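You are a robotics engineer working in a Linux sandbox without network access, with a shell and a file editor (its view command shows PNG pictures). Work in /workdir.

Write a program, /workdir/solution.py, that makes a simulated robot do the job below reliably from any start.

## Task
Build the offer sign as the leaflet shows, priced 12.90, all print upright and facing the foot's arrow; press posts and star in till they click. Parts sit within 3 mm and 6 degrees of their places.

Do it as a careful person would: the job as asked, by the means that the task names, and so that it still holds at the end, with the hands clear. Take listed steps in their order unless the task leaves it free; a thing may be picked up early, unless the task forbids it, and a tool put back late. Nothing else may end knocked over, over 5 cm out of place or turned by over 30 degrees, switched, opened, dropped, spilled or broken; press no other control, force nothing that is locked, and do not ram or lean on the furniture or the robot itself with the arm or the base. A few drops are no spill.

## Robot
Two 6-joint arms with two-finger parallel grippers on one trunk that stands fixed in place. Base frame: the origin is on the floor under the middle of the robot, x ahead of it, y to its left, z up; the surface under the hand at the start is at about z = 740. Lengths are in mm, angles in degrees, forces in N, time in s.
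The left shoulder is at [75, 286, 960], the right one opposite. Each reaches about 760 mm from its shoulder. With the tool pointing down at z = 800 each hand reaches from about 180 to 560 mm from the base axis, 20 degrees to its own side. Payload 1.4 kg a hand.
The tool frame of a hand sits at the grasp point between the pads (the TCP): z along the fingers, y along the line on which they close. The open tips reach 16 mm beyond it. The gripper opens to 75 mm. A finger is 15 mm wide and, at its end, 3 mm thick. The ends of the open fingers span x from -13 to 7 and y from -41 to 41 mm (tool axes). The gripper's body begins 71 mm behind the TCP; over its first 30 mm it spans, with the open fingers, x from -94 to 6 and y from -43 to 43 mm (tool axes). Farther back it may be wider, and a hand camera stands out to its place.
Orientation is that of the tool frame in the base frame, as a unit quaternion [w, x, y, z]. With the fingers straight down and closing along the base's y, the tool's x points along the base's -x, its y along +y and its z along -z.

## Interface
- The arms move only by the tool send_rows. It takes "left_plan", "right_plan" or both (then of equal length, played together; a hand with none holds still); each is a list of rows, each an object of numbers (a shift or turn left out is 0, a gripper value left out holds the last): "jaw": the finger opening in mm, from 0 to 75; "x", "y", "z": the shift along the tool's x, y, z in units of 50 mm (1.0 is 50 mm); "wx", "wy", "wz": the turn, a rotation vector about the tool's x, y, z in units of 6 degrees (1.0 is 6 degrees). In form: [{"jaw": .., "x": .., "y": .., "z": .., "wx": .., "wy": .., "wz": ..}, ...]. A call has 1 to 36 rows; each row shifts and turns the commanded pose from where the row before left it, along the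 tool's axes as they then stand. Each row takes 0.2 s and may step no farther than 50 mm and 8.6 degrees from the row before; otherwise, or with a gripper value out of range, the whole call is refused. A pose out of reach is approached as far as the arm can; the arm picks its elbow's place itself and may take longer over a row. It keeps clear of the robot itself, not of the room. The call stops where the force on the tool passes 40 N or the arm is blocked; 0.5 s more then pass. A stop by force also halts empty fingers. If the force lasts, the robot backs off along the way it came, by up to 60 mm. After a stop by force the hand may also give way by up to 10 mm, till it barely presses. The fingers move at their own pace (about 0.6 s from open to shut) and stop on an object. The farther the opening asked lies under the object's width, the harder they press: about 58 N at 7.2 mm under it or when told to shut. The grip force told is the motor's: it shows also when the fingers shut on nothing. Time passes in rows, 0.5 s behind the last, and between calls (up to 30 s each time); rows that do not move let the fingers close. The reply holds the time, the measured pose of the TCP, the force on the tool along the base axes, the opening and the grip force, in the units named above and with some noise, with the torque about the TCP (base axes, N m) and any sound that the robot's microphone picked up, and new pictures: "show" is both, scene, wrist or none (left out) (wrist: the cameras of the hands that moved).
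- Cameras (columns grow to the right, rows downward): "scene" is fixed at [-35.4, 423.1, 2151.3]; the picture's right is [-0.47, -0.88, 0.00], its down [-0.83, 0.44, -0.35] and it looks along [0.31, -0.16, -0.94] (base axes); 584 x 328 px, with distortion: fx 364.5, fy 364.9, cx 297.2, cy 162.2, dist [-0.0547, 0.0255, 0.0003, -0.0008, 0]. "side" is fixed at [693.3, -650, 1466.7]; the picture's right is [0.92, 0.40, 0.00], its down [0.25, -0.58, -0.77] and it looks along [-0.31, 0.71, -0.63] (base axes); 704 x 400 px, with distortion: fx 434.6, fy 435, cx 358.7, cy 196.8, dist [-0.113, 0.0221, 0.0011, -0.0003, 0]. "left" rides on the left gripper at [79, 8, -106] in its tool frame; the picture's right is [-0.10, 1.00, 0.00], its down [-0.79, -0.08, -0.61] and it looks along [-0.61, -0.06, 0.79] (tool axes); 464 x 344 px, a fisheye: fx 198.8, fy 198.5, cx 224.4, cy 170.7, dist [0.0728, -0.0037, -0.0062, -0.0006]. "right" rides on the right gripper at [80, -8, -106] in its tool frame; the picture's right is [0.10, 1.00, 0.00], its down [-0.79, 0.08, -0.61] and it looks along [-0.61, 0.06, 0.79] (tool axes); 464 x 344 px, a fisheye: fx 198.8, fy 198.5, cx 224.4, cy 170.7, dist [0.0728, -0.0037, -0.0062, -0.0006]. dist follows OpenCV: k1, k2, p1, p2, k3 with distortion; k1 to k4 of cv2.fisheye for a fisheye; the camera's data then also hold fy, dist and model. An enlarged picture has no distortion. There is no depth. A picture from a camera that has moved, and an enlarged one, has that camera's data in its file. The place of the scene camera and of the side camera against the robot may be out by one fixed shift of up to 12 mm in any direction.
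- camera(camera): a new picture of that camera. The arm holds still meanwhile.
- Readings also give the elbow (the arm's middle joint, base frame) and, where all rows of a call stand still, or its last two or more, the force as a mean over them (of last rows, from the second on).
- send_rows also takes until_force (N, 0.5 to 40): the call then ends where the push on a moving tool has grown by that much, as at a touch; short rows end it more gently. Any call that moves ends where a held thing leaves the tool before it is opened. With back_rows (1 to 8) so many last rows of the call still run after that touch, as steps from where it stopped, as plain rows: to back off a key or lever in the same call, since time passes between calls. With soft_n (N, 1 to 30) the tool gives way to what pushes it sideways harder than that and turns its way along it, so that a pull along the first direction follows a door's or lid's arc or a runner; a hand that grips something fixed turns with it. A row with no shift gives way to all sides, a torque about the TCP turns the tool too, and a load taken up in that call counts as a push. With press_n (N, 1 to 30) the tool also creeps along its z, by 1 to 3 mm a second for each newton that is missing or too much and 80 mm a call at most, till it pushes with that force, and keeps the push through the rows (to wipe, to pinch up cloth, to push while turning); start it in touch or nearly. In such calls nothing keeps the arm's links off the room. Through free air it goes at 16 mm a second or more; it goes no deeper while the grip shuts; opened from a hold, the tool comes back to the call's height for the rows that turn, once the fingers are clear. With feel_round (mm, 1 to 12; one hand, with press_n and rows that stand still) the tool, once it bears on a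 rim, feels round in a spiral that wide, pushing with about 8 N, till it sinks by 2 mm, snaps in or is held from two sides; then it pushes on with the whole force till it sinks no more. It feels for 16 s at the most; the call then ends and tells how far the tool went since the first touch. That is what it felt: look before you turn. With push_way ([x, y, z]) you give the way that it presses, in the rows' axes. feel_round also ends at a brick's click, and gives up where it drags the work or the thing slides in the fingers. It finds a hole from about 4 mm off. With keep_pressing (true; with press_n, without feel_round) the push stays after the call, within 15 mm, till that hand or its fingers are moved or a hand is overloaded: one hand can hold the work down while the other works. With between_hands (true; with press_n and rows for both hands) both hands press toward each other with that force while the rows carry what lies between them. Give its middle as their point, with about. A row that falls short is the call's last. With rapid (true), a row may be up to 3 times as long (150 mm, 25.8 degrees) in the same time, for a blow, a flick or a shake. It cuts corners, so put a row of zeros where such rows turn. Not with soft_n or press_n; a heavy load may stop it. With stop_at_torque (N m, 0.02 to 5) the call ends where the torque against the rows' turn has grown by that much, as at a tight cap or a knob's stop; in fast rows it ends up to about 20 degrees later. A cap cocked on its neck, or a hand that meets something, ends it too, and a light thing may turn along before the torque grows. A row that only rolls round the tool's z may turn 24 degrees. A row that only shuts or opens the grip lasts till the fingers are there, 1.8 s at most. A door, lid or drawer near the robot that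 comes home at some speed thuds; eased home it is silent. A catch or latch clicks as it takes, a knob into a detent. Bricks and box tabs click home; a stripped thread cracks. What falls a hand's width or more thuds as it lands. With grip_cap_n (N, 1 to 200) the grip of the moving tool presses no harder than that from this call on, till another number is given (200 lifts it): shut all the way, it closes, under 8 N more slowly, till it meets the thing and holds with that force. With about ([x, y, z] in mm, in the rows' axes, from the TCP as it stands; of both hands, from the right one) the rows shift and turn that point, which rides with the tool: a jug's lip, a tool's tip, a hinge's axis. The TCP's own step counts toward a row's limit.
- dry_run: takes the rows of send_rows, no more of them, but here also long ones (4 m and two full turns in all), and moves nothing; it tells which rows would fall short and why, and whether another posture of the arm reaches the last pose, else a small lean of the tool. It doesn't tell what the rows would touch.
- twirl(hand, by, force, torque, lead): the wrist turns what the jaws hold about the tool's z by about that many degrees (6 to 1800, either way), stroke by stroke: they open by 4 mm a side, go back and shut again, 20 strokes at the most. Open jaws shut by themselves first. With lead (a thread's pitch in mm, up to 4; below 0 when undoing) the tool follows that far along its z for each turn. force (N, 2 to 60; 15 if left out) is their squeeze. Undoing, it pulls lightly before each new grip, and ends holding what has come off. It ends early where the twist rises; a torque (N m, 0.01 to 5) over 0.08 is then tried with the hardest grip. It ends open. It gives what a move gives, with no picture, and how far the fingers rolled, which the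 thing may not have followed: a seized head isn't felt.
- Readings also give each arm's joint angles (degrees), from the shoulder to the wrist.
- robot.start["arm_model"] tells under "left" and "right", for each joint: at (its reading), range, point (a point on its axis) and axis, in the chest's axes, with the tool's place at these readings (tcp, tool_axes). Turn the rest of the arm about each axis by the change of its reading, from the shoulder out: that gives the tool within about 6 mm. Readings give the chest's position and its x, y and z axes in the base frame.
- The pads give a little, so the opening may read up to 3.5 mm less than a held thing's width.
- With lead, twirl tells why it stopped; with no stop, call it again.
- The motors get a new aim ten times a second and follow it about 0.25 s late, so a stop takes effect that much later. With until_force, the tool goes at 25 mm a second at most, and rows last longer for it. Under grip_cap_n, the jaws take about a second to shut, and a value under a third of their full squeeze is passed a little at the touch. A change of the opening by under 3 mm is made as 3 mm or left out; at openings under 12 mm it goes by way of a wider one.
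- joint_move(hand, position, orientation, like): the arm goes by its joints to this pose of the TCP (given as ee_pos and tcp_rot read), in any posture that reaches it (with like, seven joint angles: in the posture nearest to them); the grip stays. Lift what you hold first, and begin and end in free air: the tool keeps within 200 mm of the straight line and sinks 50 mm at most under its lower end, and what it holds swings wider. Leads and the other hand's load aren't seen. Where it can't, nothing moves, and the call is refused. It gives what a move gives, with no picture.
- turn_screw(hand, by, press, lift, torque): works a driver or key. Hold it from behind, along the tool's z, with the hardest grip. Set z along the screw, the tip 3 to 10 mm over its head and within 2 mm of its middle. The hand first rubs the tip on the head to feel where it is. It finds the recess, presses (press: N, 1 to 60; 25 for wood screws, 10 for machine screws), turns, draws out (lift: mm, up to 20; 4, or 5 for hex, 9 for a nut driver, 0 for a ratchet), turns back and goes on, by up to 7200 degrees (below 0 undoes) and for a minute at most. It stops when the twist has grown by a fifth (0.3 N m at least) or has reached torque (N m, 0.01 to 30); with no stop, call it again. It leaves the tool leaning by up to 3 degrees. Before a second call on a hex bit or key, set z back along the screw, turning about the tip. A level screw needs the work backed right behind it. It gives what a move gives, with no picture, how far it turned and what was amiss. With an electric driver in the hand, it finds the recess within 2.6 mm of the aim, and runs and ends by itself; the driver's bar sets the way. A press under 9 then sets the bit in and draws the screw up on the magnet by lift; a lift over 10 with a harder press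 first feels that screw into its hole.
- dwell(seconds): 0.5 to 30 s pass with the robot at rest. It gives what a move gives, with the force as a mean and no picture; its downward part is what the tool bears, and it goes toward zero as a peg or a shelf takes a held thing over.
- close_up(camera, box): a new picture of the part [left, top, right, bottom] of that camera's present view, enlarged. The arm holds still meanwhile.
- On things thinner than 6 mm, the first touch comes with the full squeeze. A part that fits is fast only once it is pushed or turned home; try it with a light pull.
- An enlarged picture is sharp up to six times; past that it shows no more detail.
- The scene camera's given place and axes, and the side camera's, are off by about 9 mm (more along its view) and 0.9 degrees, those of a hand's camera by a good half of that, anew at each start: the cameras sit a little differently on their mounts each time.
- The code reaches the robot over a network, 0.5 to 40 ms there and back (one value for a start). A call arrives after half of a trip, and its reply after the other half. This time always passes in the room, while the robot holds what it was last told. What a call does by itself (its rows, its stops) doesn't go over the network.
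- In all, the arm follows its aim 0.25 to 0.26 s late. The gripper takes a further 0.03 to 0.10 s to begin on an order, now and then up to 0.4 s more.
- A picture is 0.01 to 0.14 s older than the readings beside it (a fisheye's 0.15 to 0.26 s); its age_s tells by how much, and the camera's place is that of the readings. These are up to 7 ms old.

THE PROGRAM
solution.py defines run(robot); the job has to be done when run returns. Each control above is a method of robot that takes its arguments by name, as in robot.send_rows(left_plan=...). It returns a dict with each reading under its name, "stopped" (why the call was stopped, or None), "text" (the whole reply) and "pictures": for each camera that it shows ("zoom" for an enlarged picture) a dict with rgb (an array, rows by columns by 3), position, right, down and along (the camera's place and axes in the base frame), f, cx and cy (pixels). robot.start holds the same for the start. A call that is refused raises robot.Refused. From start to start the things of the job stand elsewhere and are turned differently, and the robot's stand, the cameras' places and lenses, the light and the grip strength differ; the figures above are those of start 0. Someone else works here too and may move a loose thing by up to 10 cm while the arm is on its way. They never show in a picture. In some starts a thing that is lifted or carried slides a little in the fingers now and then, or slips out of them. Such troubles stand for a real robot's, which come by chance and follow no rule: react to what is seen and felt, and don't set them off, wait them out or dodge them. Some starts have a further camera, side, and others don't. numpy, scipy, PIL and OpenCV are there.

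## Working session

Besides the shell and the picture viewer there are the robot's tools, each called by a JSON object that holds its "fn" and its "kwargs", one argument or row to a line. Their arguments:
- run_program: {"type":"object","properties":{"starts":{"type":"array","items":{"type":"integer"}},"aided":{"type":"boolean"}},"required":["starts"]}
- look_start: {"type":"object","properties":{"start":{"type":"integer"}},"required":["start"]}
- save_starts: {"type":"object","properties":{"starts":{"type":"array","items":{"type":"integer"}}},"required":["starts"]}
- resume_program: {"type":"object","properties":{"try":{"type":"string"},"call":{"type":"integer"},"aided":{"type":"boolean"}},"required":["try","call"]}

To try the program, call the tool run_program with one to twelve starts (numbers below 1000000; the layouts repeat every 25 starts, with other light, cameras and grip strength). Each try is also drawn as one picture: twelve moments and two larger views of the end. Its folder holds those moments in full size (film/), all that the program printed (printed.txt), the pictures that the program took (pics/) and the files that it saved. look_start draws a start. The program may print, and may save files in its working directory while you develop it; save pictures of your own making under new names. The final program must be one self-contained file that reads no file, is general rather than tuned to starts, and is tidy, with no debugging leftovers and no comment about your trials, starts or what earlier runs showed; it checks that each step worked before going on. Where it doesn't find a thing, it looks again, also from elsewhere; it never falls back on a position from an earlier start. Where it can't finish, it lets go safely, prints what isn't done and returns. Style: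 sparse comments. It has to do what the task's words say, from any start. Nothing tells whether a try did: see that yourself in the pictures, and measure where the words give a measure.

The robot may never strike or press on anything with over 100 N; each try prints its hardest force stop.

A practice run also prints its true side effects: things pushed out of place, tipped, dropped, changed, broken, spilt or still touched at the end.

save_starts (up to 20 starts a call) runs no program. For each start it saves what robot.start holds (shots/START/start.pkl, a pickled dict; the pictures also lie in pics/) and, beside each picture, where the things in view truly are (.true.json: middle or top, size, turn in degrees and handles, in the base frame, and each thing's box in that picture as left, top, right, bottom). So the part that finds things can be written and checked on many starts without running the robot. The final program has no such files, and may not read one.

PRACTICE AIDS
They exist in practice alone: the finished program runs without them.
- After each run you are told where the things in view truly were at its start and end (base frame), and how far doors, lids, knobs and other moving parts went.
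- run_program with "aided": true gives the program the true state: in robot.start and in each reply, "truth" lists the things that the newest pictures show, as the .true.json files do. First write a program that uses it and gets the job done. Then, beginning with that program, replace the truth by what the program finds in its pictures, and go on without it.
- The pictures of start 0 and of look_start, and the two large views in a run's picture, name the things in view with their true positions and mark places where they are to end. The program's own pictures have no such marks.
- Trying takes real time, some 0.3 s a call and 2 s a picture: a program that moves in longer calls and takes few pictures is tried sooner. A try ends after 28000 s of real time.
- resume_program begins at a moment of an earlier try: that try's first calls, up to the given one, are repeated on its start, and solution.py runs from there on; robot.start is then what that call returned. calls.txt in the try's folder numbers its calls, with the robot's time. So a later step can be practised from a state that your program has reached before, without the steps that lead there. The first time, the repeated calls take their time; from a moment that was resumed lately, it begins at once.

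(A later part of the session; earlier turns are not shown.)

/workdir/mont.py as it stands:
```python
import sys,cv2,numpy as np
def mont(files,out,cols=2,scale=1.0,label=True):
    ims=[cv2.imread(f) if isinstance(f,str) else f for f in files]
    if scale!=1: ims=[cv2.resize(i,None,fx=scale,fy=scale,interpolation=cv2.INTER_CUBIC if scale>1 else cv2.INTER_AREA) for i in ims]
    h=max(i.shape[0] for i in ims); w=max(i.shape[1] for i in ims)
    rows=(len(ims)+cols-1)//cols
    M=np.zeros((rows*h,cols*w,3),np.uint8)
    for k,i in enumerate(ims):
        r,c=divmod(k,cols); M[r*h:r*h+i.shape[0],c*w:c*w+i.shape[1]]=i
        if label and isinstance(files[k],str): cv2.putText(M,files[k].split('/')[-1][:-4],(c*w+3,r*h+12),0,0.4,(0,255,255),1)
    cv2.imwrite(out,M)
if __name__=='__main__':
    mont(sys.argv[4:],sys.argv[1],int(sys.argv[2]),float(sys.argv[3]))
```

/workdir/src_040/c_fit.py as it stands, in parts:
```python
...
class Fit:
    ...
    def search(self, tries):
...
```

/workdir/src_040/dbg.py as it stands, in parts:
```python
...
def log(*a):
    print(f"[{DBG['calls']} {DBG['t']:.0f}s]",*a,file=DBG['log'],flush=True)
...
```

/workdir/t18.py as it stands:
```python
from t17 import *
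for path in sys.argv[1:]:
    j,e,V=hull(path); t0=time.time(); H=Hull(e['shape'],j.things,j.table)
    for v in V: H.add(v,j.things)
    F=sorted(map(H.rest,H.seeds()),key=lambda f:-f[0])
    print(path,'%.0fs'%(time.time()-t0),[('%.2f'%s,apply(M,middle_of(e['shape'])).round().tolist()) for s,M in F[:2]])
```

```bash
cd /workdir; python3 - <<'E'
import glob,re,collections
C=collections.Counter()
for f in sorted(glob.glob('runs/03[5-9]_*/log.txt')+glob.glob('runs/040_*/log.txt')):
    cur=None; last=None
    for l in open(f):
        m=re.search(r'== (post|star) (\w+) m\S+ x\S+ z(\d+) yaw\S+ p(\d+)',l)
        if m: cur=(m[1],int(m[4]))
        m=re.search(r'press (\d+) \[(.*)\] (True|False)',l)
        if m: last=(int(m[1]),m[3])
        if 'seated [' in l and last: C[cur+last]+=1; last=None
for k in sorted(C): print(k,C[k])
E
grep -v "fit#" runs/040_start7/log.txt | cut -c1-190 | tail -62 | grep -v "guesses\|in hand\|shut\|grasp miss"
```

```text
('post', 0, 17, 'True') 6
('post', 0, 20, 'True') 4
('post', 15, 17, 'True') 10
('post', 15, 20, 'True') 6
('post', 30, 13, 'False') 11
('post', 30, 17, 'False') 4
('post', 30, 17, 'True') 12
('post', 30, 20, 'True') 1
('post', 45, 13, 'False') 5
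('post', 58, 8, 'False') 10
('post', 58, 13, 'False') 7
('post', 82, 13, 'False') 2
('star', 10, 17, 'True') 1
('star', 20, 20, 'True') 5
('star', 30, 17, 'True') 1
('star', 30, 20, 'True') 5
[726 1283s] hover 6 miss 1.5 seen [-0.9 -0.4  0.5] at [-0.  -0.3 -7.2] hand [-0.4  0.   2.2  0.3  0.3 -0. ]
[727 1288s]   guide -8 0 0 0 0.8 0 1 [ 1.6 -0.4 -0.4] [-0.4 -0.7  0.1]
[738 1299s] hover 6 miss 0.7 seen [-0.1  0.1 -0.3] at [ 0.3  0.5 -6.9] hand [-0.6  0.1  2.3  0.3  1.5  0.2]
[739 1304s]   guide -8 0 0 0 0.8 0 1 [0.1 1.5 6.6] [-0.  -0.2  0.1]
[740 1305s]   guide -12 0 0 0 0 0 3 [-0.2 -1.  11.3] [ 0.1  0.2 -0.1]
[746 1312s] seated [-0.4 -0.3 -0.2  0.2  0.2  0.1] [-0.4 -0.3 -0.2  0.2  0.2  0.1]
[746 1312s] == star left m27 x0 z52 yaw180 p20 r0 s0 [ 1. -1.]
[752 1328s]    glide miss left [ 5.9  1.  12.6] want [ 16.5  28.1 104.   35.8 -18.4 -53.6] q [ 16.7  26.9 102.8  36.8 -17.7 -53.8] lead [ 0.1  1.6  1.7 -1.6 -1.2 -0.3] bias [-0.1  0.4  0.5 -
[753 1328s] TROUBLE the star is not where it was
[757 1334s]    glide miss left [-3.4 -1.  -7.4] want [ 16.6  24.7  99.7  42.2 -17.6 -53.9] q [ 16.6  25.3 100.5  41.6 -17.5 -53.8] lead [-0.  -0.9 -0.5  0.4 -0.1 -0.2] bias [-0.1  0.4  0.5 -
[764 1342s] == star left m27 x0 z52 yaw180 p20 r0 s0 [ 1. -1.]
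[779 1364s] lifted 4.3
[782 1368s] DROP star [457.1 317.1 903.3]
[785 1372s] TROUBLE dropped on purpose
[825 1445s] hunt star ['0.57', '0.23', '0.23', '-0.00'] place -0.74
[839 1477s]   which way [50.9] [0]
[839 1477s] found 0.73 0.40 [564.5 256.9 741.2] up [  0.1 -10.   -0. ] true [[574.0, 260.0, 743.0]]
[839 1477s] == lift left 57 m7 tilt 0
[849 1496s] lifted 29.1
[850 1496s]   holds left 57 off 4.4 direct -inf value -4
[850 1496s] == pass right 25 m34
[859 1521s] TROUBLE the star is not where it was
[874 1546s]   holds left 57 off 5.8 direct -inf value -4
[874 1546s] == pass right 25 m38
[892 1581s]   holds right 25 off 0.8 direct 21 value 21
[892 1581s] == star right m20 x0 z52 yaw180 p60 r0 s0 [-1.  1.]
[904 1599s] hover 6 miss 0.4 seen [-0.7 -0.2  1.2] at [-4.6 -2.6 -4.4] hand [-0.1  0.   1.1  0.3 -0.3  0.1]
[905 1601s]   guide -3 1 1 0 0 0 1.5 [-3.7 -4.  -0.1] [-12.6  -5.   -0.2]
[906 1604s]   guide -6 0 1 0 1 1 2 [3.5 0.9 0.5] [-12.2  -4.6   0.1]
[907 1606s]   guide -6 0 1 0 1 1 2 [2.8 0.6 0.5] [-12.1  -3.9  -0.3]
[908 1608s]   guide -6 0 1 0 1 1 2 [3.7 1.  0.6] [-11.9  -3.9   0.2]
[909 1611s]   guide -7 0 0 0 0.8 0.8 2.5 [1.8 1.  8.8] [-0.1 -0.6 -0.2]
[910 1613s]   guide -12 0 0 0 0 0 3 [ 1.8 -0.7  7.7] [-0.2  1.1  0.2]
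[911 1614s] press 8 [ 0.   2.6  1.5  0.6 -6.1 -0.1] False
[912 1616s] press 13 [ 0.   4.2  2.4  1.  -9.8 -0.1] False
[916 1624s]    ! send_rows None ['right hand out of reach, approached as far as the arm can: row 18 (row 18: the arm would meet the other arm; short by 5.0 mm and 0.0 degrees)']
[916 1624s] TROUBLE the right arm was stopped: out of reach
[916 1624s] GAVE UP the right arm was stopped: out of reach
```

```bash
cd /workdir; grep -E "^\[(74[6-9]|75[0-3]|77[0-2]|85[0-9]) " runs/040_start7/log.txt | cut -c1-230; ls runs/040_start7 | grep -E "o_(1[89]|2[0-9])._(close|near|offer)" | tail -22
```

```text
[746 1312s]   fit#191 seated d2.9 foot 64/64 tileb 87/87 tile 57/57 tile 53/53 postb 77/77 top  77/74 tile 35/35 tile 45/45 tile 56/55 tile 64/60 post 51/51 post 40/40 pricc 46/34 slatb 52/52 star 0/0 heads 87/87
[746 1312s] seated [-0.4 -0.3 -0.2  0.2  0.2  0.1] [-0.4 -0.3 -0.2  0.2  0.2  0.1]
[746 1312s] == star left m27 x0 z52 yaw180 p20 r0 s0 [ 1. -1.]
[751 1326s]   fit#193 near d4.4 leaf 81/81 slatb 84/72 star 14/14
[752 1328s]    glide miss left [ 5.9  1.  12.6] want [ 16.5  28.1 104.   35.8 -18.4 -53.6] q [ 16.7  26.9 102.8  36.8 -17.7 -53.8] lead [ 0.1  1.6  1.7 -1.6 -1.2 -0.3] bias [-0.1  0.4  0.5 -0.5  0.  -0.2]
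[753 1328s]   fit#194 close d1.8 slatb 81/60 star 17/17
[753 1328s]   fit#195 close d1.9 slatb 86/86 star 23/23
[753 1328s] TROUBLE the star is not where it was
[850 1496s]   fit#221 held d4.2 slatb 77/77 star 50/48
[850 1496s]     guesses [36.3 30.3]
[850 1496s] in hand [-0.  -0.  -1.3 -1.6 -1.1  0.1]
[850 1496s]   holds left 57 off 4.4 direct -inf value -4
[850 1496s] == pass right 25 m34
[853 1502s]   fit#222 offer d1.7 tile 59/59 postb 82/82 star 62/58
[853 1502s]     guesses [62.8 57.  50.3]
[853 1502s] in hand [ 0.1  5.1 -1.4 -0.7 -1.2  0.2]
[857 1519s]   fit#223 near d4.3 star 29/29
[859 1521s]   fit#224 close d2.6 star 14/14
[859 1521s]   fit#225 close d1.1 star 21/21
[859 1521s] TROUBLE the star is not where it was
o_180_near_left.jpg
o_181_close_left.jpg
o_193_near_left.jpg
o_194_close_left.jpg
o_195_close_left.jpg
o_199_near_left.jpg
o_200_close_left.jpg
o_219_near_left.jpg
o_220_close_left.jpg
o_222_offer_left.jpg
o_223_near_right.jpg
o_224_close_right.jpg
o_225_close_right.jpg
o_229_offer_left.jpg
o_230_near_right.jpg
o_231_close_right.jpg
o_232_close_right.jpg
```

```bash
cd /workdir; cat src/c_fit.py
```

```text
# ---------------------------------------------------------------- fitting shapes to pictures

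COLOURS = [None, 'dark', 'yellow', 'red', 'orange', 'white', 'wood']


def ramp(v, lo, hi):
    return np.clip((v - lo) / (hi - lo), 0, 1)


def colour_masks(rgb):
    """How much each pixel looks like each colour, judged against the teal of the table."""
    smooth = cv2.GaussianBlur(rgb.astype(np.float32), (0, 0), 0.8)
    red, green, blue = np.log(smooth + 10).transpose(2, 0, 1)
    a, b, v = red - green, blue - green, smooth.max(2)
    teal = (a < -0.11) & (a > -0.5) & (np.abs(b) < 0.15) & (v > 55)
    if teal.mean() > 0.04:
        a, b, v = a - np.median(a[teal]) - 0.22, b - np.median(b[teal]) + 0.02, v / np.median(v[teal])
    else:
        v = v / 140
    strong = ramp(-b, 0.45, 0.65)
    return {'table': ramp(-a, 0.11, 0.16) * ramp(b, -0.2, -0.12) * ramp(v, 0.35, 0.5),
            'dark': ramp(-v, -0.85, -0.68) * ramp(b, -0.25, -0.15) * np.maximum(ramp(a, -0.18, -0.12), ramp(-v, -0.5, -0.35)),
            'yellow': strong * ramp(-a, -0.42, -0.3),
            'orange': strong * ramp(a, 0.28, 0.38) * (1 - ramp(a, 0.65, 0.8) * ramp(b, -0.9, -0.7)),
            'red': ramp(a, 0.35, 0.55) * ramp(b, -0.8, -0.6),
            'wood': ramp(a, 0.06, 0.12) * ramp(-a, -0.42, -0.32) * ramp(-b, 0.12, 0.19) * ramp(b, -0.7, -0.55),
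            'white': ramp(a, -0.13, -0.06) * ramp(-a, -0.18, -0.11) * ramp(b, -0.25, -0.17) * ramp(v, 0.6, 0.8)}


class View:
    """An enlarged (pinhole) picture and the frame of the camera that took it."""

    def __init__(self, picture, camera):
        self.rgb, self.camera = np.ascontiguousarray(picture['rgb']), camera
        self.f, self.centre = picture['f'], np.array([picture['cx'], picture['cy']]) - 0.5
        self.size = np.array(self.rgb.shape[1::-1])
        smooth = cv2.GaussianBlur(self.rgb.astype(np.float32), (0, 0), 0.8)
        self.tone = 60 * np.log(smooth + 25)
        self.masks = {}

    def project(self, P):
        d = apply(inv(self.camera.pose), P)
        return d[..., :2] / np.maximum(d[..., 2:], 1e-3) * self.f + self.centre, d[..., 2]

    def rays(self, uv):
        d = np.c_[(uv - self.centre) / self.f, np.ones(len(uv))] @ self.camera.pose[:3, :3].T
        return d / np.linalg.norm(d, axis=1)[:, None]

    def inside(self, uv, margin=2):
        return np.all((uv > margin) & (uv < self.size - 1 - margin), axis=-1)

    def freeze(self):
        """Keeps the camera's pose, as the arm is going to move on."""
        self.camera = Frame(self.camera.name, self.camera.pose)
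        return self

    def mask(self, colour):
        if not self.masks:
            self.masks = colour_masks(self.rgb)
        return self.masks[colour]


def sample(image, uv):
    uv = uv.astype(np.float32)
    return cv2.remap(image, uv[..., 0], uv[..., 1], cv2.INTER_LINEAR, borderMode=cv2.BORDER_REPLICATE)


def cast(origin, rays, frames):
    """For each ray: how far it goes, and the frame's number and the colour of the solid that it meets."""
    depth, owner, colour = np.full(len(rays), np.inf), np.full(len(rays), -1), np.zeros(len(rays), int)
    for i, frame in enumerate(frames):
        M = inv(frame.pose)
        o, d = apply(M, origin), rays @ M[:3, :3].T
        for planes, corners, name in zip(frame.shape.planes, frame.shape.corners, frame.shape.colours):
            middle = corners.mean(0)
            off = middle - o
            radius2 = ((corners - middle) ** 2).sum(1).max()
            near = np.flatnonzero(off @ off - np.maximum(d @ off, 0) ** 2 < radius2)
            if not len(near):
                continue
            slope = planes[:, :3] @ d[near].T
            t = -(planes[:, :3] @ o + planes[:, 3])[:, None] / np.where(np.abs(slope) < 1e-9, 1e-9, slope)
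            enter, leave = np.where(slope < 0, t, -np.inf).max(0), np.where(slope >= 0, t, np.inf).min(0)
            hit = (enter < leave - 0.05) & (enter > 0) & (enter < depth[near])
            depth[near[hit]], owner[near[hit]], colour[near[hit]] = enter[hit], i, COLOURS.index(name)
    return depth, owner, colour


class Edges:
    """Points on the visible edges of some frames in one view, with the picture's profile across each."""

    def __init__(self, view, targets, scene, free, gap):
        self.view = view
        eye = view.camera.pose[:3, 3]
        P, D, who, axis, edge = [], [], [], [], []
        for i, frame in enumerate(targets):
            ends = apply(frame.pose, frame.shape.edges)
            uv, z = view.project(ends)
            length = np.linalg.norm(ends[:, 1] - ends[:, 0], axis=1)
            pixels = np.where(z.min(1) > 20, np.linalg.norm(uv[:, 1] - uv[:, 0], axis=1), length * view.f / 80)
            count = np.where(pixels > 4, np.clip(np.maximum(pixels / gap, np.minimum(pixels / 5, 4)), 1, 300), 0).astype(int)
            k = np.repeat(np.arange(len(ends)), count)
            t = (np.arange(len(k)) - np.repeat(np.cumsum(count) - count, count) + 0.5) / count[k]
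            margin = np.minimum(0.3, 2.5 / np.maximum(pixels[k], 1))
            along = ends[k, 1] - ends[k, 0]
            P.append(ends[k, 0] + (margin + t * (1 - 2 * margin))[:, None] * along)
            D.append(along / length[k, None])
            who.append(np.full(len(k), i))
            axis.append(np.abs(along @ frame.pose[:3, :3]).argmax(1))
            edge.append(k)
        P, D, who, axis, edge = map(np.concatenate, (P, D, who, axis, edge))
        uv, z = view.project(P)
        keep = (z > 20) & view.inside(uv, 4)
        P, D, who, axis, edge, uv = (a[keep] for a in (P, D, who, axis, edge, uv))
        tangent = view.project(P + 0.1 * D)[0] - uv
        tangent /= np.linalg.norm(tangent, axis=1)[:, None] + 1e-12
        normal = tangent[:, ::-1] * [1, -1]
        rays = view.rays(np.r_[uv, uv - 2 * normal, uv + 2 * normal])
        depth, owner, colour = [a.reshape(3, -1) for a in cast(eye, rays, scene)]
        distance = np.linalg.norm(P - eye, axis=1)
        own = owner == np.array([scene.index(f) for f in targets])[who]
        keep = (depth[0] > distance - 0.7) & np.all(own[1:] | (depth[1:] > distance - 6), axis=0)
        self.P, self.who, self.uv, self.normal, self.tangent = P[keep], who[keep], uv[keep], normal[keep], tangent[keep]
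        self.sides = np.where(own[1:], colour[1:], 0)[:, keep]
        self.outside, self.axis, self.edge = ~own[1:, keep], axis[keep], edge[keep]
        self.blur = np.clip(0.35 * view.f / distance[keep], 1, 2.2)  # close up, rounded edges show
        self.J = self.jacobian(targets, free)

    def jacobian(self, targets, free):
        C = self.view.camera.pose
        d = apply(inv(C), self.P)
        g = np.c_[self.normal, -(self.normal * d[:, :2]).sum(1) / d[:, 2]] * self.view.f / d[:, 2:] @ C[:3, :3].T
        J = np.zeros((len(g), 6 * len(free)))
        for k, frame in enumerate(free):
            sign = np.array([frame in t.chain() for t in targets], float)[self.who] - (frame in self.view.camera.chain())
            M = frame.pose
            J[:, 6 * k:6 * k + 6] = sign[:, None] * np.c_[g @ M[:3, :3], cross(self.P - M[:3, 3], g) @ M[:3, :3] * DEG]
        return J

    def profile(self, reach):
        """How much each pixel across each point looks like that edge (0 to 1), and the raw contrast there."""
        offsets = np.arange(-reach - 3, reach + 4)
        uv = self.uv[:, None] + offsets[None, :, None] * self.normal[:, None]
        rows = [sample(self.view.tone, uv + t * self.tangent[:, None]) for t in (-2.5, 0, 2.5)]
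        mean = sum(rows) / 3
        across = np.linalg.norm(mean[:, 4:-2] - mean[:, 2:-4], axis=2) / 2
        askew = np.linalg.norm(rows[2] - rows[0], axis=2)[:, 3:-3] / 5
        peak = (across >= maximum_filter1d(across, 3, axis=1)) & self.view.inside(uv[:, 3:-3], 1)
        contrast = np.maximum(across - 1.5 * askew, 0)
        score = peak * contrast ** 2 / (contrast ** 2 + 2.5)
        for index in np.unique(self.sides[self.sides > 0]):
            match = sample(self.view.mask(COLOURS[index]), uv)
            for side, (here, there) in enumerate([(match[:, 1:-5], match[:, 5:-1]), (match[:, 5:-1], match[:, 1:-5])]):
                rows = self.sides[side] == index
                score[rows] *= 0.25 + 0.75 * here[rows]
                rows &= self.outside[1 - side]
                score[rows] *= 1 - 0.4 * there[rows]
        return score, across


class Belief:
    """The joint uncertainty of all frames: a shift and a turn for each, in its own axes."""

    def __init__(self):
        self.frames, self.cov = [], np.zeros((0, 0))

    def slots(self, frames):
        return np.concatenate([6 * self.frames.index(f) + np.arange(6) for f in frames])

    def loosen(self, frame, sigmas, keep=1.0, pivot=(0, 0, 0)):
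        if frame not in self.frames:
            self.frames.append(frame)
            self.cov = np.pad(self.cov, (0, 6))
        k = self.slots([frame])
        self.cov[k] *= keep
        self.cov[:, k] *= keep
        modes = np.diag(np.array(sigmas, float))
        modes[:3, 3:] = cross(np.array(pivot, float), modes[3:, 3:] * DEG).T
        self.cov[np.ix_(k, k)] += modes @ modes.T


class Fit:
    """Moves the frames, within their uncertainty, until the targets' edges lie on the pictures' edges."""

    def __init__(self, belief, jobs, scene, tries=300):
        self.belief, self.jobs, self.scene = belief, jobs, scene
        involved = [f for view, targets in jobs for t in [view.camera, *targets] for f in t.chain()]
        self.free = [f for f in belief.frames if f in involved]
        k = belief.slots(self.free)
        variance, axes = np.linalg.eigh(belief.cov[np.ix_(k, k)])
        sigma, axes = np.sqrt(variance[variance > 1e-6]), axes[:, variance > 1e-6]
        self.root, self.gain = axes * sigma, belief.cov[:, k] @ axes / sigma
        self.means, self.state = [f.local for f in belief.frames], np.zeros(len(sigma))
        if tries:
            self.search(tries)
        for width in (2.5, 1.5, 1.0):
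            self.refine(width)

    def collect(self, gap):
        self.sets = [Edges(view, targets, self.scene, self.free, gap) for view, targets in self.jobs]
        self.targets = [targets[i] for e, (_, targets) in zip(self.sets, self.jobs) for i in e.who]
        self.axis = np.concatenate([e.axis for e in self.sets])
        self.edge = np.concatenate([e.edge * len(self.sets) + k for k, e in enumerate(self.sets)])
        return np.concatenate([e.J for e in self.sets]) @ self.root

    def profiles(self, reach):
        return [np.concatenate(a) for a in zip(*[e.profile(reach) for e in self.sets if len(e.P)])]

    def move(self, state):
        self.state = state
        for frame, mean, d in zip(self.belief.frames, self.means, (self.gain @ state).reshape(-1, 6)):
            frame.local = mean @ nudge(d)

    def undo(self):
        self.move(0 * self.state)

    def accept(self):
        self.belief.cov = self.belief.cov - self.gain @ (np.eye(len(self.state)) - self.cov) @ self.gain.T

    def search(self, tries):
        J = self.collect(13)
        if len(J) < 6:
            return
        effect, axes = np.linalg.eigh(J.T @ J)
        axes = axes[:, effect >= min(1.0, effect[-1])]
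        J = (J @ axes).astype(np.float32)
        reach = int(np.clip(3 * np.percentile(np.linalg.norm(J, axis=1), 85) + 4, 8, 90))
        score = self.profiles(reach)[0]
        x = np.arange(-reach, reach + 1, dtype=np.float32)
        H = np.random.default_rng(0).normal(size=(tries, J.shape[1])) * np.linspace(0, 1.7, tries)[:, None] ** 0.5

        def cells():
            return np.arange(len(J)) * len(x) + np.clip(np.rint(H.astype(np.float32) @ J.T), -reach, reach).astype(int) + reach

        for width, share in ((reach / 6, 1), (reach / 10, 1), (3, 0.3), (2, 0.3), (1.3, 1)):
            width = max(width, 1.3)
            kernel = np.exp(-0.5 * ((x[:, None] - x) / width) ** 2)
            mass = (score @ kernel).astype(np.float32)
            pull = (((score * x) @ kernel - mass * x) / (mass + 0.3)).astype(np.float32).ravel()
            gain = np.linalg.inv(J.T @ J * (0.125 / width ** 2) + np.eye(J.shape[1]))
            for _ in range(5):
                H = H + (pull[cells()] @ J * (0.25 / width ** 2) - H) @ gain
            merit = np.minimum(mass, 1).ravel()[cells()].sum(1) - 0.7 * (H * H).sum(1)
            H = H[np.argsort(-merit)[:max(1, int(len(H) * share))]]
        self.move(axes @ H[0])

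    def refine(self, width, reach=8):
        J = self.collect(8)
        self.cov, self.weights = np.eye(len(self.state)), np.zeros(len(J))
        if not len(J):
            return
        score, across = self.profiles(reach)
        left, right = np.roll(across, 1, axis=1), np.roll(across, -1, axis=1)
        x = np.arange(-reach, reach + 1) + np.clip((right - left) / (2 * (2 * across - left - right) + 1e-9), -0.5, 0.5)
        rows, d, blur = np.arange(len(J)), np.zeros(J.shape[1]), np.concatenate([e.blur for e in self.sets])
        for _ in range(6):
            miss = x - (J @ d)[:, None]
            likely = score * np.exp(-0.5 * (miss / (width * blur[:, None])) ** 2)
            best = likely.argmax(1)
            self.weights = likely[rows, best]
            weighted = J.T * self.weights * 0.5 / blur ** 2
            self.cov = np.linalg.inv(weighted @ J + np.eye(len(d)))
            d = d + self.cov @ (weighted @ miss[rows, best] - self.state - d)
        self.move(self.state + d)

    def share(self, frames):
        return np.array([t in frames for t in self.targets], bool)

    def support(self, *frames):
        """The share of these frames' edge points that the pictures bear out; next to none if few are in view."""
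        w = self.weights[self.share(frames)]
        return float(w.sum() / (len(w) + 4))

    def weakest(self, *frames):
        """The same for the edges along each axis, the least; a thing slid along one axis still fits that one."""
        groups = [self.weights[self.share(frames) & (self.axis == k)] for k in range(3)]
        return min([self.support(*frames)] + [(w.sum() + 4) / (len(w) + 4) for w in groups])

    def evidence(self, frame):
        """How well the pictures bear out just this place: a long edge speaks for it no more than a short one."""
        gain, edge = self.weights[self.share([frame])] - 0.3, self.edge[self.share([frame])]
        return float(np.minimum(gain, 0).sum() + np.minimum(np.bincount(edge, np.maximum(gain, 0)), 3).sum())
```

```bash
cd /workdir; R=runs/040_start7; python3 mont.py v/m.png 3 0.75 $R/o_193_near_left.jpg $R/o_195_close_left.jpg $R/o_200_close_left.jpg $R/o_223_near_right.jpg $R/o_225_close_right.jpg $R/o_232_close_right.jpg; grep -n "STAR" src/b_shapes.py; grep -h "close" runs/037_*/log.txt | grep -o "star [0-9]*" | tr '\n' ' '
```

```text
78:STAR_MIDDLE = 47.0
117:        return r * np.sin(k * np.pi / 12), STAR_MIDDLE + r * np.cos(k * np.pi / 12)
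119:    s = Shape().block(-15, 15, -2.5, 2.5, 0, STAR_MIDDLE, 'orange').bound(-32, 32, -2.5, 2.5, 20, 80)
164:FOOT, POST, CASSETTE, RAIL, STAR = foot_shape(), post_shape(), cassette_shape(), rail_shape(), star_shape()
star 65 star 49 star 79 star 79 star 50 star 51 star 53 star 56 star 59 star 41 star 69 star 77 star 48 star 56 star 75 star 46 
```

View /workdir/v/m.png

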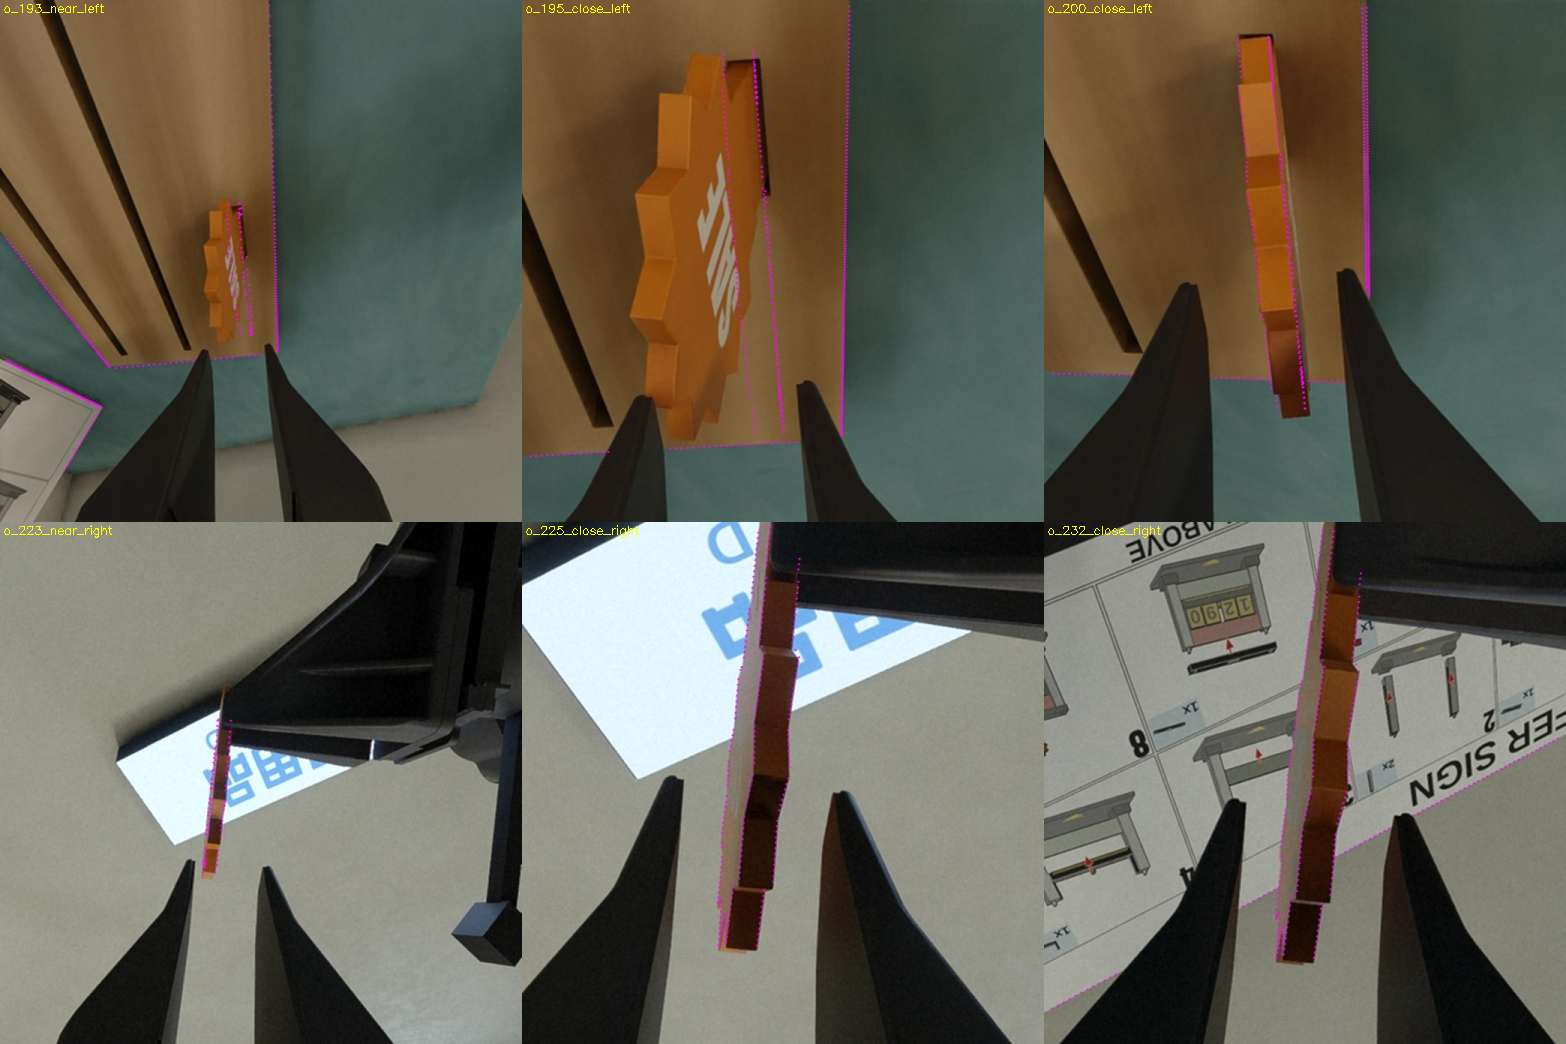

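```bash
cd /workdir; python3 - <<'E'
import cv2,numpy as np
for f,pts in [('o_225_close_right',[(340,110),(335,200),(330,310),(328,365),(322,440),(298,530)]),('o_232_close_right',[(410,90),(390,240),(380,350),(358,460),(340,545)]),('o_195_close_left',[(100,100),(400,100),(400,300),(150,400),(215,300),(190,330),(300,110)])]:
    im=cv2.GaussianBlur(cv2.imread(f'runs/040_start7/{f}.jpg')[:,:,::-1].astype(np.float32),(0,0),2)
    for x,y in pts:
        s=im[y,x]; L=np.log(s+10); print(f[:5],s.round(),'a %.2f b %.2f v %.2f'%(L[0]-L[1],L[2]-L[1],s.max()/140))
E
sed -n 1,172p src/b_shapes.py | sed -n 70,172p
```

```text
o_225 [72. 36. 21.] a 0.58 b -0.38 v 0.51
o_225 [68. 33. 19.] a 0.60 b -0.38 v 0.49
o_225 [64. 29. 10.] a 0.64 b -0.68 v 0.46
o_225 [32. 14.  7.] a 0.57 b -0.33 v 0.23
o_225 [41. 19.  6.] a 0.57 b -0.56 v 0.29
o_225 [41. 17.  5.] a 0.65 b -0.58 v 0.30
o_232 [58. 25. 10.] a 0.65 b -0.56 v 0.41
o_232 [104.  58.  23.] a 0.52 b -0.73 v 0.74
o_232 [77. 35.  5.] a 0.66 b -1.09 v 0.55
o_232 [46. 18.  6.] a 0.70 b -0.56 v 0.33
o_232 [26.  9.  2.] a 0.64 b -0.51 v 0.19
o_195 [110.  80.  46.] a 0.29 b -0.47 v 0.79
o_195 [97. 63. 28.] a 0.38 b -0.66 v 0.69
o_195 [96. 62. 27.] a 0.39 b -0.67 v 0.68
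o_195 [140.  81.  21.] a 0.50 b -1.09 v 1.00
o_195 [146.  80.  20.] a 0.55 b -1.11 v 1.04
o_195 [153.  83.  19.] a 0.57 b -1.18 v 1.09
o_195 [128.  62.  10.] a 0.65 b -1.30 v 0.92
    def attach(self, parent):
        self.local = self.pose if parent is None else inv(parent.pose) @ self.pose
        self.parent = parent


SOCKET_X, SOCKET_TOP, SOCKET_FLOOR = 106.0, 34.0, 12.0
POST_TOP, PIN_TOP = 185.0, 197.0
POCKETS, POCKET_TOP = (-66.4, -24.1, 24.1, 66.4), 22.0
STAR_MIDDLE = 47.0


def foot_shape():
    s = Shape().box(-129.6, 129.6, -44.8, 44.8, 0, 11.4, 'dark')
    for x in (-SOCKET_X, SOCKET_X):
        s.box(x - 17.9, x + 17.9, -14.95, 14.95, 12, SOCKET_TOP, 'dark').rect(x - 12.35, x + 12.35, -9.4, 9.4, SOCKET_TOP)
    s.spot('dark', span(120, 8), (-35, 0, 35), [10]).spot('yellow', (-7, 7), (-25, -30), [10]).rim(142, 57, 10)
    arrow = [(0, -42.7), (26, -19.7), (-26, -19.7)]
    return s.solid([(x, y, z) for x, y in arrow for z in (11, 11.6)], 'yellow').line(*[(x, y, 11.6) for x, y in arrow], closed=True)


def post_shape():
    s = Shape().block(-5.8, 5.8, -3, 3, 0, POST_TOP).block(-12, 12, -9, 9, 0, 22).rect(-12, 12, -9, 9, 0).rect(-12, 12, -9, 9, 22)
    for y in (-1, 1):
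        s.block(-12, 12, 3 * y, 9 * y, 0, POST_TOP).rect(-12, 12, 4.55 * y, 9 * y, POST_TOP)
        for x in (-12, 12):
            s.line((x, 9 * y, 0), (x, 9 * y, POST_TOP)).line((x, 3 * y, 22), (x, 3 * y, POST_TOP - 10))
    return s.block(-3.5, 3.5, -3.5, 3.5, POST_TOP, PIN_TOP - 1).spot('white', [0], (-6, 6), [182])


def cassette_shape():
    s = Shape().box(-92, 92, -9, 9, 0, POCKET_TOP, 'dark').box(-4.2, 4.2, -4, 4, POCKET_TOP, 36.5, 'dark', bottom=False)
    for x in (-1, 1):
        s.box(87.4 * x, 99.5 * x, -2.5, 2.5, 0, 76, 'dark')
    for x in POCKETS:
        s.rect(x - 19.65, x + 19.65, -3, 3, POCKET_TOP)
    return s.spot('dark', span(90, 10), [0], [20]).spot('dark', (-93, 93), [0], (40, 50, 70)).rim(114, 23, 10)


def rail_shape():
    s = Shape().box(-120, 120, -11, 11, 0, 18, 'dark').rect(-15.5, 15.5, -3.1, 3.1, 18)
    s.spot('dark', span(114, 12), (-5, 5), [10]).rim(132, 22, 10)
    return s.ring(SOCKET_X, 0, 18, 4.7).ring(-SOCKET_X, 0, 18, 4.7)


def star_shape():
    def point(k):
        r = 26 if k % 2 else 34
        return r * np.sin(k * np.pi / 12), STAR_MIDDLE + r * np.cos(k * np.pi / 12)

    s = Shape().block(-15, 15, -2.5, 2.5, 0, STAR_MIDDLE, 'orange').bound(-32, 32, -2.5, 2.5, 20, 80)
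    for corners in [range(1, 24, 2)] + [(k - 1, k, k + 1) for k in range(0, 24, 2)]:
        s.solid([(x, y, z) for x, z in map(point, corners) for y in (-2.5, 2.5)], 'orange')
    outline = [point(k) for k in range(-10, 11)] + [(15, 17), (15, 0), (-15, 0), (-15, 17)]
    for y in (-2.5, 2.5):
        s.line(*[(x, y, z) for x, z in outline[:-4]]).line(*[(x, y, z) for x, z in outline[-4:]])
    return s.spot('orange', (-20, 0, 20), [0], (32, 62))


def plate_shape(length, height, colour):
    s = Shape().box(-length / 2, length / 2, -2.5, 2.5, 0, height, colour)
    return s if colour == 'white' else s.spot(colour, span(length / 2 - 8, 2 + length // 30), [0], [height - 10])


def block_shape(length, width, height):
    s = Shape().box(-length / 2, length / 2, -width / 2, width / 2, 0, height, 'wood')
    s.spot('wood', span(length / 2 - 8, 7), span(width / 2 - 8, 4), [height])
    return s.rim(length / 2 + 14, width / 2 + 14, 10)


def leaflet_shape():
    face = [(-210, 0, 0), (210, 0, 0), (210, 148, 257), (-210, 148, 257)]
    s = Shape().solid(face + [(x, y + 1, z) for x, y, z in face], 'white').line(*face, closed=True)
    s.solid([(x, y + dy, z) for x in (-210, 210) for y, z in ((149, 255), (265, 0)) for dy in (0, 1)])
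    for z in range(0, 257, 32):
        s.bound(-210, 210, 0.577 * z, 260, 0, min(z + 32, 257))
    for z in (10, 100, 180, 240):
        s.spot('white', (-200, 200) if z > 10 else span(200, 8), [0.577 * z], [z])
    s.spot('dark', (60, 100, 150, 180), [23], [40]).spot('table', span(200, 9), [-15], [0])
    return s.spot('table', (-225, 225), (0, 30), [0])


def finger_shape(side):
    """In the tool's axes, with the pad at y = 0."""
    def points(*P):
        return [(x, y * side, z) for x, y, z in P]

    a, b, c, d = (5, 0, 16), (5, 2.8, 16), (-7.3, 0, 16), (-7.3, 2.8, 16)
    kink, outer, inner, bend = (5, 7.3, -10.1), (5.5, 23.6, -50), (5, 3.2, -50), (5, 0, -10.1)
    heel, fin = (-25.9, 0, -10.1), (-45.4, 2.2, -25)
    s = Shape().solid(points(a, b, c, d, kink, bend, heel, (-25.9, 6.3, -10.1)), 'dark')
    s.solid(points(kink, bend, heel, (-25.9, 6.3, -10.1), fin, outer, inner, (-45.4, 4.2, -50), (-45.4, 21.6, -50)), 'dark')
    return s.line(*points(outer, kink, b, a, bend)).line(*points(a, c, heel, fin)).line(*points(b, d, c))


FOOT, POST, CASSETTE, RAIL, STAR = foot_shape(), post_shape(), cassette_shape(), rail_shape(), star_shape()
NAME, HEADER, TILE = plate_shape(199, 42, 'white'), plate_shape(199, 42, 'red'), plate_shape(38, 64, 'yellow')
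POST_BLOCK, SLAT_BLOCK, TILE_BLOCK = block_shape(150, 70, 34), block_shape(230, 150, 20), block_shape(210, 105, 22)
LEAFLET = leaflet_shape()
FINGERS = finger_shape(1), finger_shape(-1)
PALM = Shape().block(-60, 16, -62, 62, -95, -52, 'dark').block(-75, 0, -38, 38, -180, -95, 'dark')
LIMBS = (Shape().block(-45, 45, -45, 45, -45, 305), Shape().block(-100, -5, -42, 42, -20, 285),
         Shape().block(-88, 45, -42, 42, -15, 112))
```

```bash
cd /workdir; grep -E "hunt|found|DROP|TROUBLE" runs/040_start10/log.txt | cut -c1-200 | head -12; ls runs/040_start10 | grep -E "hull|h_"; sed -i 's/F\[:2\]/F[:4]/' t18.py; python3 mk.py src/dbg.py ex/e7.py >/dev/null; cat ck.py mk.py; python3 t18.py '040_start10/ck_*hull01'
```

```text
[187 370s] DROP post [ 584.5 -192.9  959.4]
[190 373s] TROUBLE dropped on purpose
[230 448s] hunt post ['0.44', '0.44', '0.43', '-0.21'] place -0.44
[248 491s]   fit#57 found d3.1 post 40/23
[248 491s] found 0.56 0.40 [804.1 169.6 751.3] up [ -0.7 -10.    0.1] true []
[248 491s] TROUBLE no hand can get at the post
[255 499s] TROUBLE no hand can get at the post
[262 506s] TROUBLE no hand can get at the post
ck_0230_hull01.b64
ck_0248_hull02.b64
h_01_far.jpg
h_02_near.jpg
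o_001_search_scene.jpg
o_002_search_scene.jpg
o_003_search_scene.jpg
o_032_mouth_right.jpg
o_033_mouth_left.jpg
from dev import *
import io,base64,zlib,types
def load(path):
    G={k:v for k,v in globals().items()}; G.update(robot=None,F0=FINGERS[0],F1=FINGERS[1],L0=LIMBS[0],L1=LIMBS[1],L2=LIMBS[2])
    class U(pickle.Unpickler):
        def persistent_load(s,k): return np.zeros([int(v) for v in k.split()[1:]]+[3],np.uint8) if k.startswith('rgb ') else G[k]
    return U(io.BytesIO(zlib.decompress(base64.b64decode(open(glob.glob(path)[-1]).read())))).load()
import sys,glob
parts=[open(f).read().rstrip('\n')+'\n' for f in sorted(glob.glob('/workdir/src/[a-z]_*.py'))]
for f in sys.argv[1:]:
    if f.endswith('.py'): parts.append(open('/workdir/'+f).read())
cks=[sorted(glob.glob('/workdir/runs/'+f.replace(':','/ck_*')+'.b64'))[-1] for f in sys.argv[1:] if not f.endswith('.py')]
if cks:
    print(cks)
    parts.append('CKS='+repr([open(c).read() for c in cks])+'''
def resumed(robot):
    both=[restore(robot,c) for c in CKS]
    k=int(np.argmin([sum(norm(a.reading[:3,3]-robot.start[a.side+'_ee_pos']) for a in j.arms)+0.1*abs(e.get('t',0)-robot.start.get('time_s',0)) for j,e in both]))
    j,e=restore(robot,CKS[k]); j.list_steps(e['figs'])
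    for s,d in zip(j.steps,e['st']): s.__dict__.update({k:v for k,v in d.items() if k!='allowed' or len(v)==len(s.rows)})
    return j,e
''')
open('/workdir/solution.py','w').write('\n\n'.join(parts))
compile(open('/workdir/solution.py').read(),'s','exec')
040_start10/ck_*hull01 3s [('0.44', [792.0, 166.0, 749.0]), ('0.44', [793.0, 166.0, 749.0]), ('-0.04', [650.0, -523.0, 778.0]), ('-0.15', [641.0, -251.0, 825.0])]
```

```bash
cd /workdir; R=runs/040_start10; python3 mont.py v/m.png 1 1 $R/h_01_far.jpg $R/h_02_near.jpg
```

```text
(no output)
```

View /workdir/v/m.png

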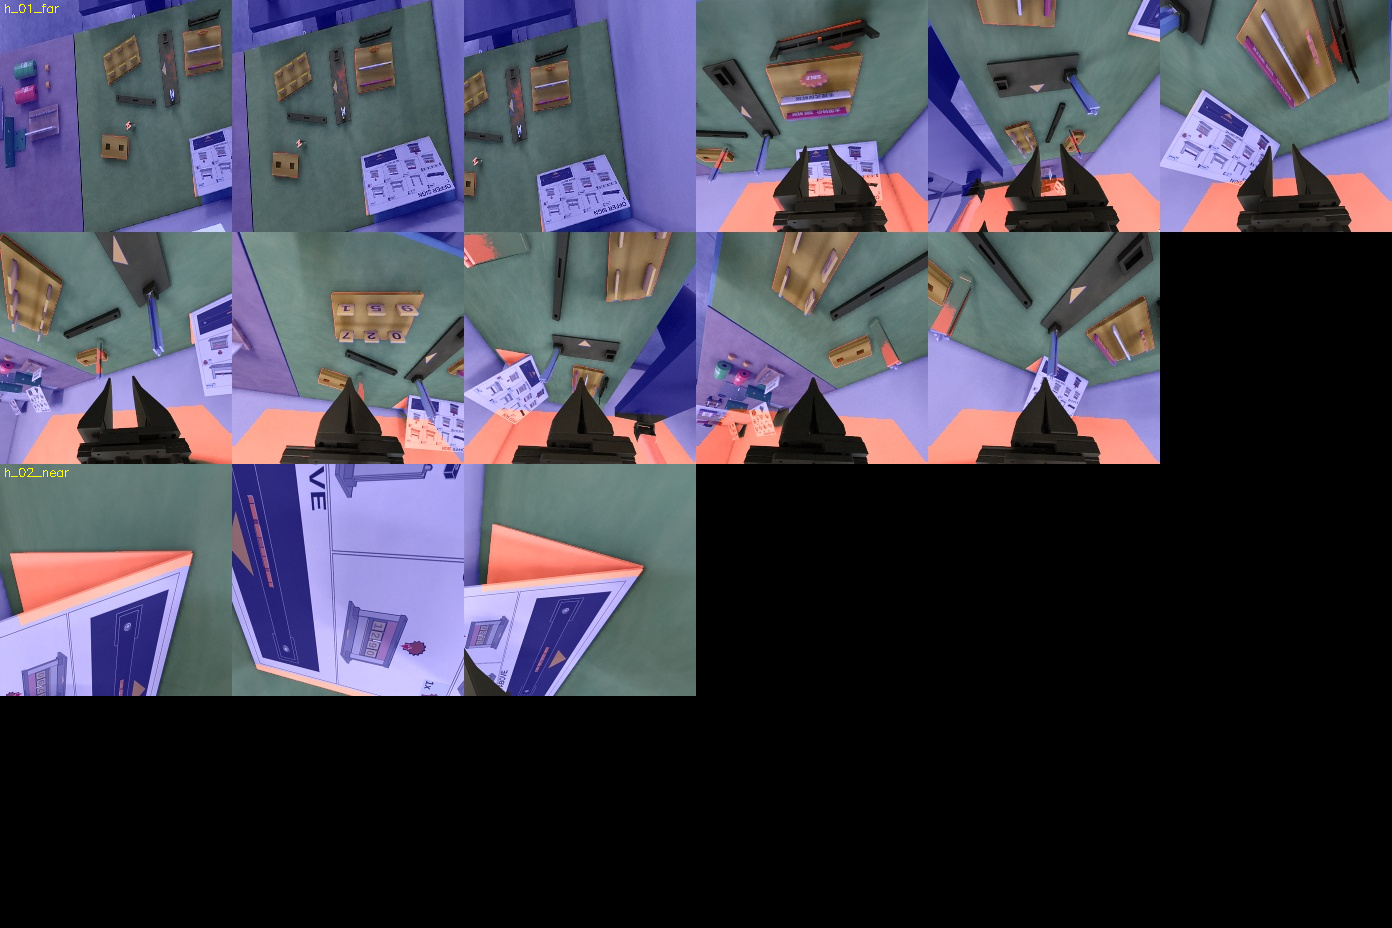

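```bash
cd /workdir; cat ed.py; for d in runs/039_start* runs/040_start*; do grep -hE "hunt post|found .*true" $d/log.txt | grep -A1 "hunt post" | cut -c1-170 | sed "s|^|$d |"; done; ls runs/039_*/ck_*hull01* runs/040_*/ck_*hull01*
```

```text
def sub(p,*pairs):
    p='/workdir/'+p; s=open(p).read()
    for a,b in zip(pairs[::2],pairs[1::2]):
        assert s.count(a)==1,(p,a,s.count(a)); s=s.replace(a,b)
    open(p,'w').write(s)
def between(p,a,b,new):
    p='/workdir/'+p; s=open(p).read(); assert s.count(a)==1,(p,a,s.count(a)); i=s.index(a); k=s.index(b,i+1) if b else len(s)
    open(p,'w').write(s[:i]+new+s[k:])
runs/039_start1 [296 557s] hunt post ['0.72', '0.70', '0.32', '0.32'] place -0.42
runs/039_start1 [311 587s] found 0.77 0.60 [606.  -74.8 747. ] up [ 1.6 -9.9 -0.1] true [[599.0, -75.0, 749.0]]
runs/040_start0 [231 447s] hunt post ['0.78', '0.78', '0.68', '0.68'] place -0.55
runs/040_start0 [248 488s] found 0.77 0.59 [456.1 -28.9 749.2] up [ -0.5 -10.   -0. ] true [[469.0, -22.0, 749.0]]
runs/040_start10 [230 448s] hunt post ['0.44', '0.44', '0.43', '-0.21'] place -0.44
runs/040_start10 [248 491s] found 0.56 0.40 [804.1 169.6 751.3] up [ -0.7 -10.    0.1] true []
runs/039_start1/ck_0296_hull01.b64
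runs/039_start2/ck_0324_hull01.b64
runs/039_start6/ck_0325_hull01.b64
runs/040_start0/ck_0231_hull01.b64
runs/040_start10/ck_0230_hull01.b64
runs/040_start2/ck_0435_hull01.b64
runs/040_start4/ck_0341_hull01.b64
runs/040_start6/ck_0335_hull01.b64
runs/040_start7/ck_0293_hull01.b64
```

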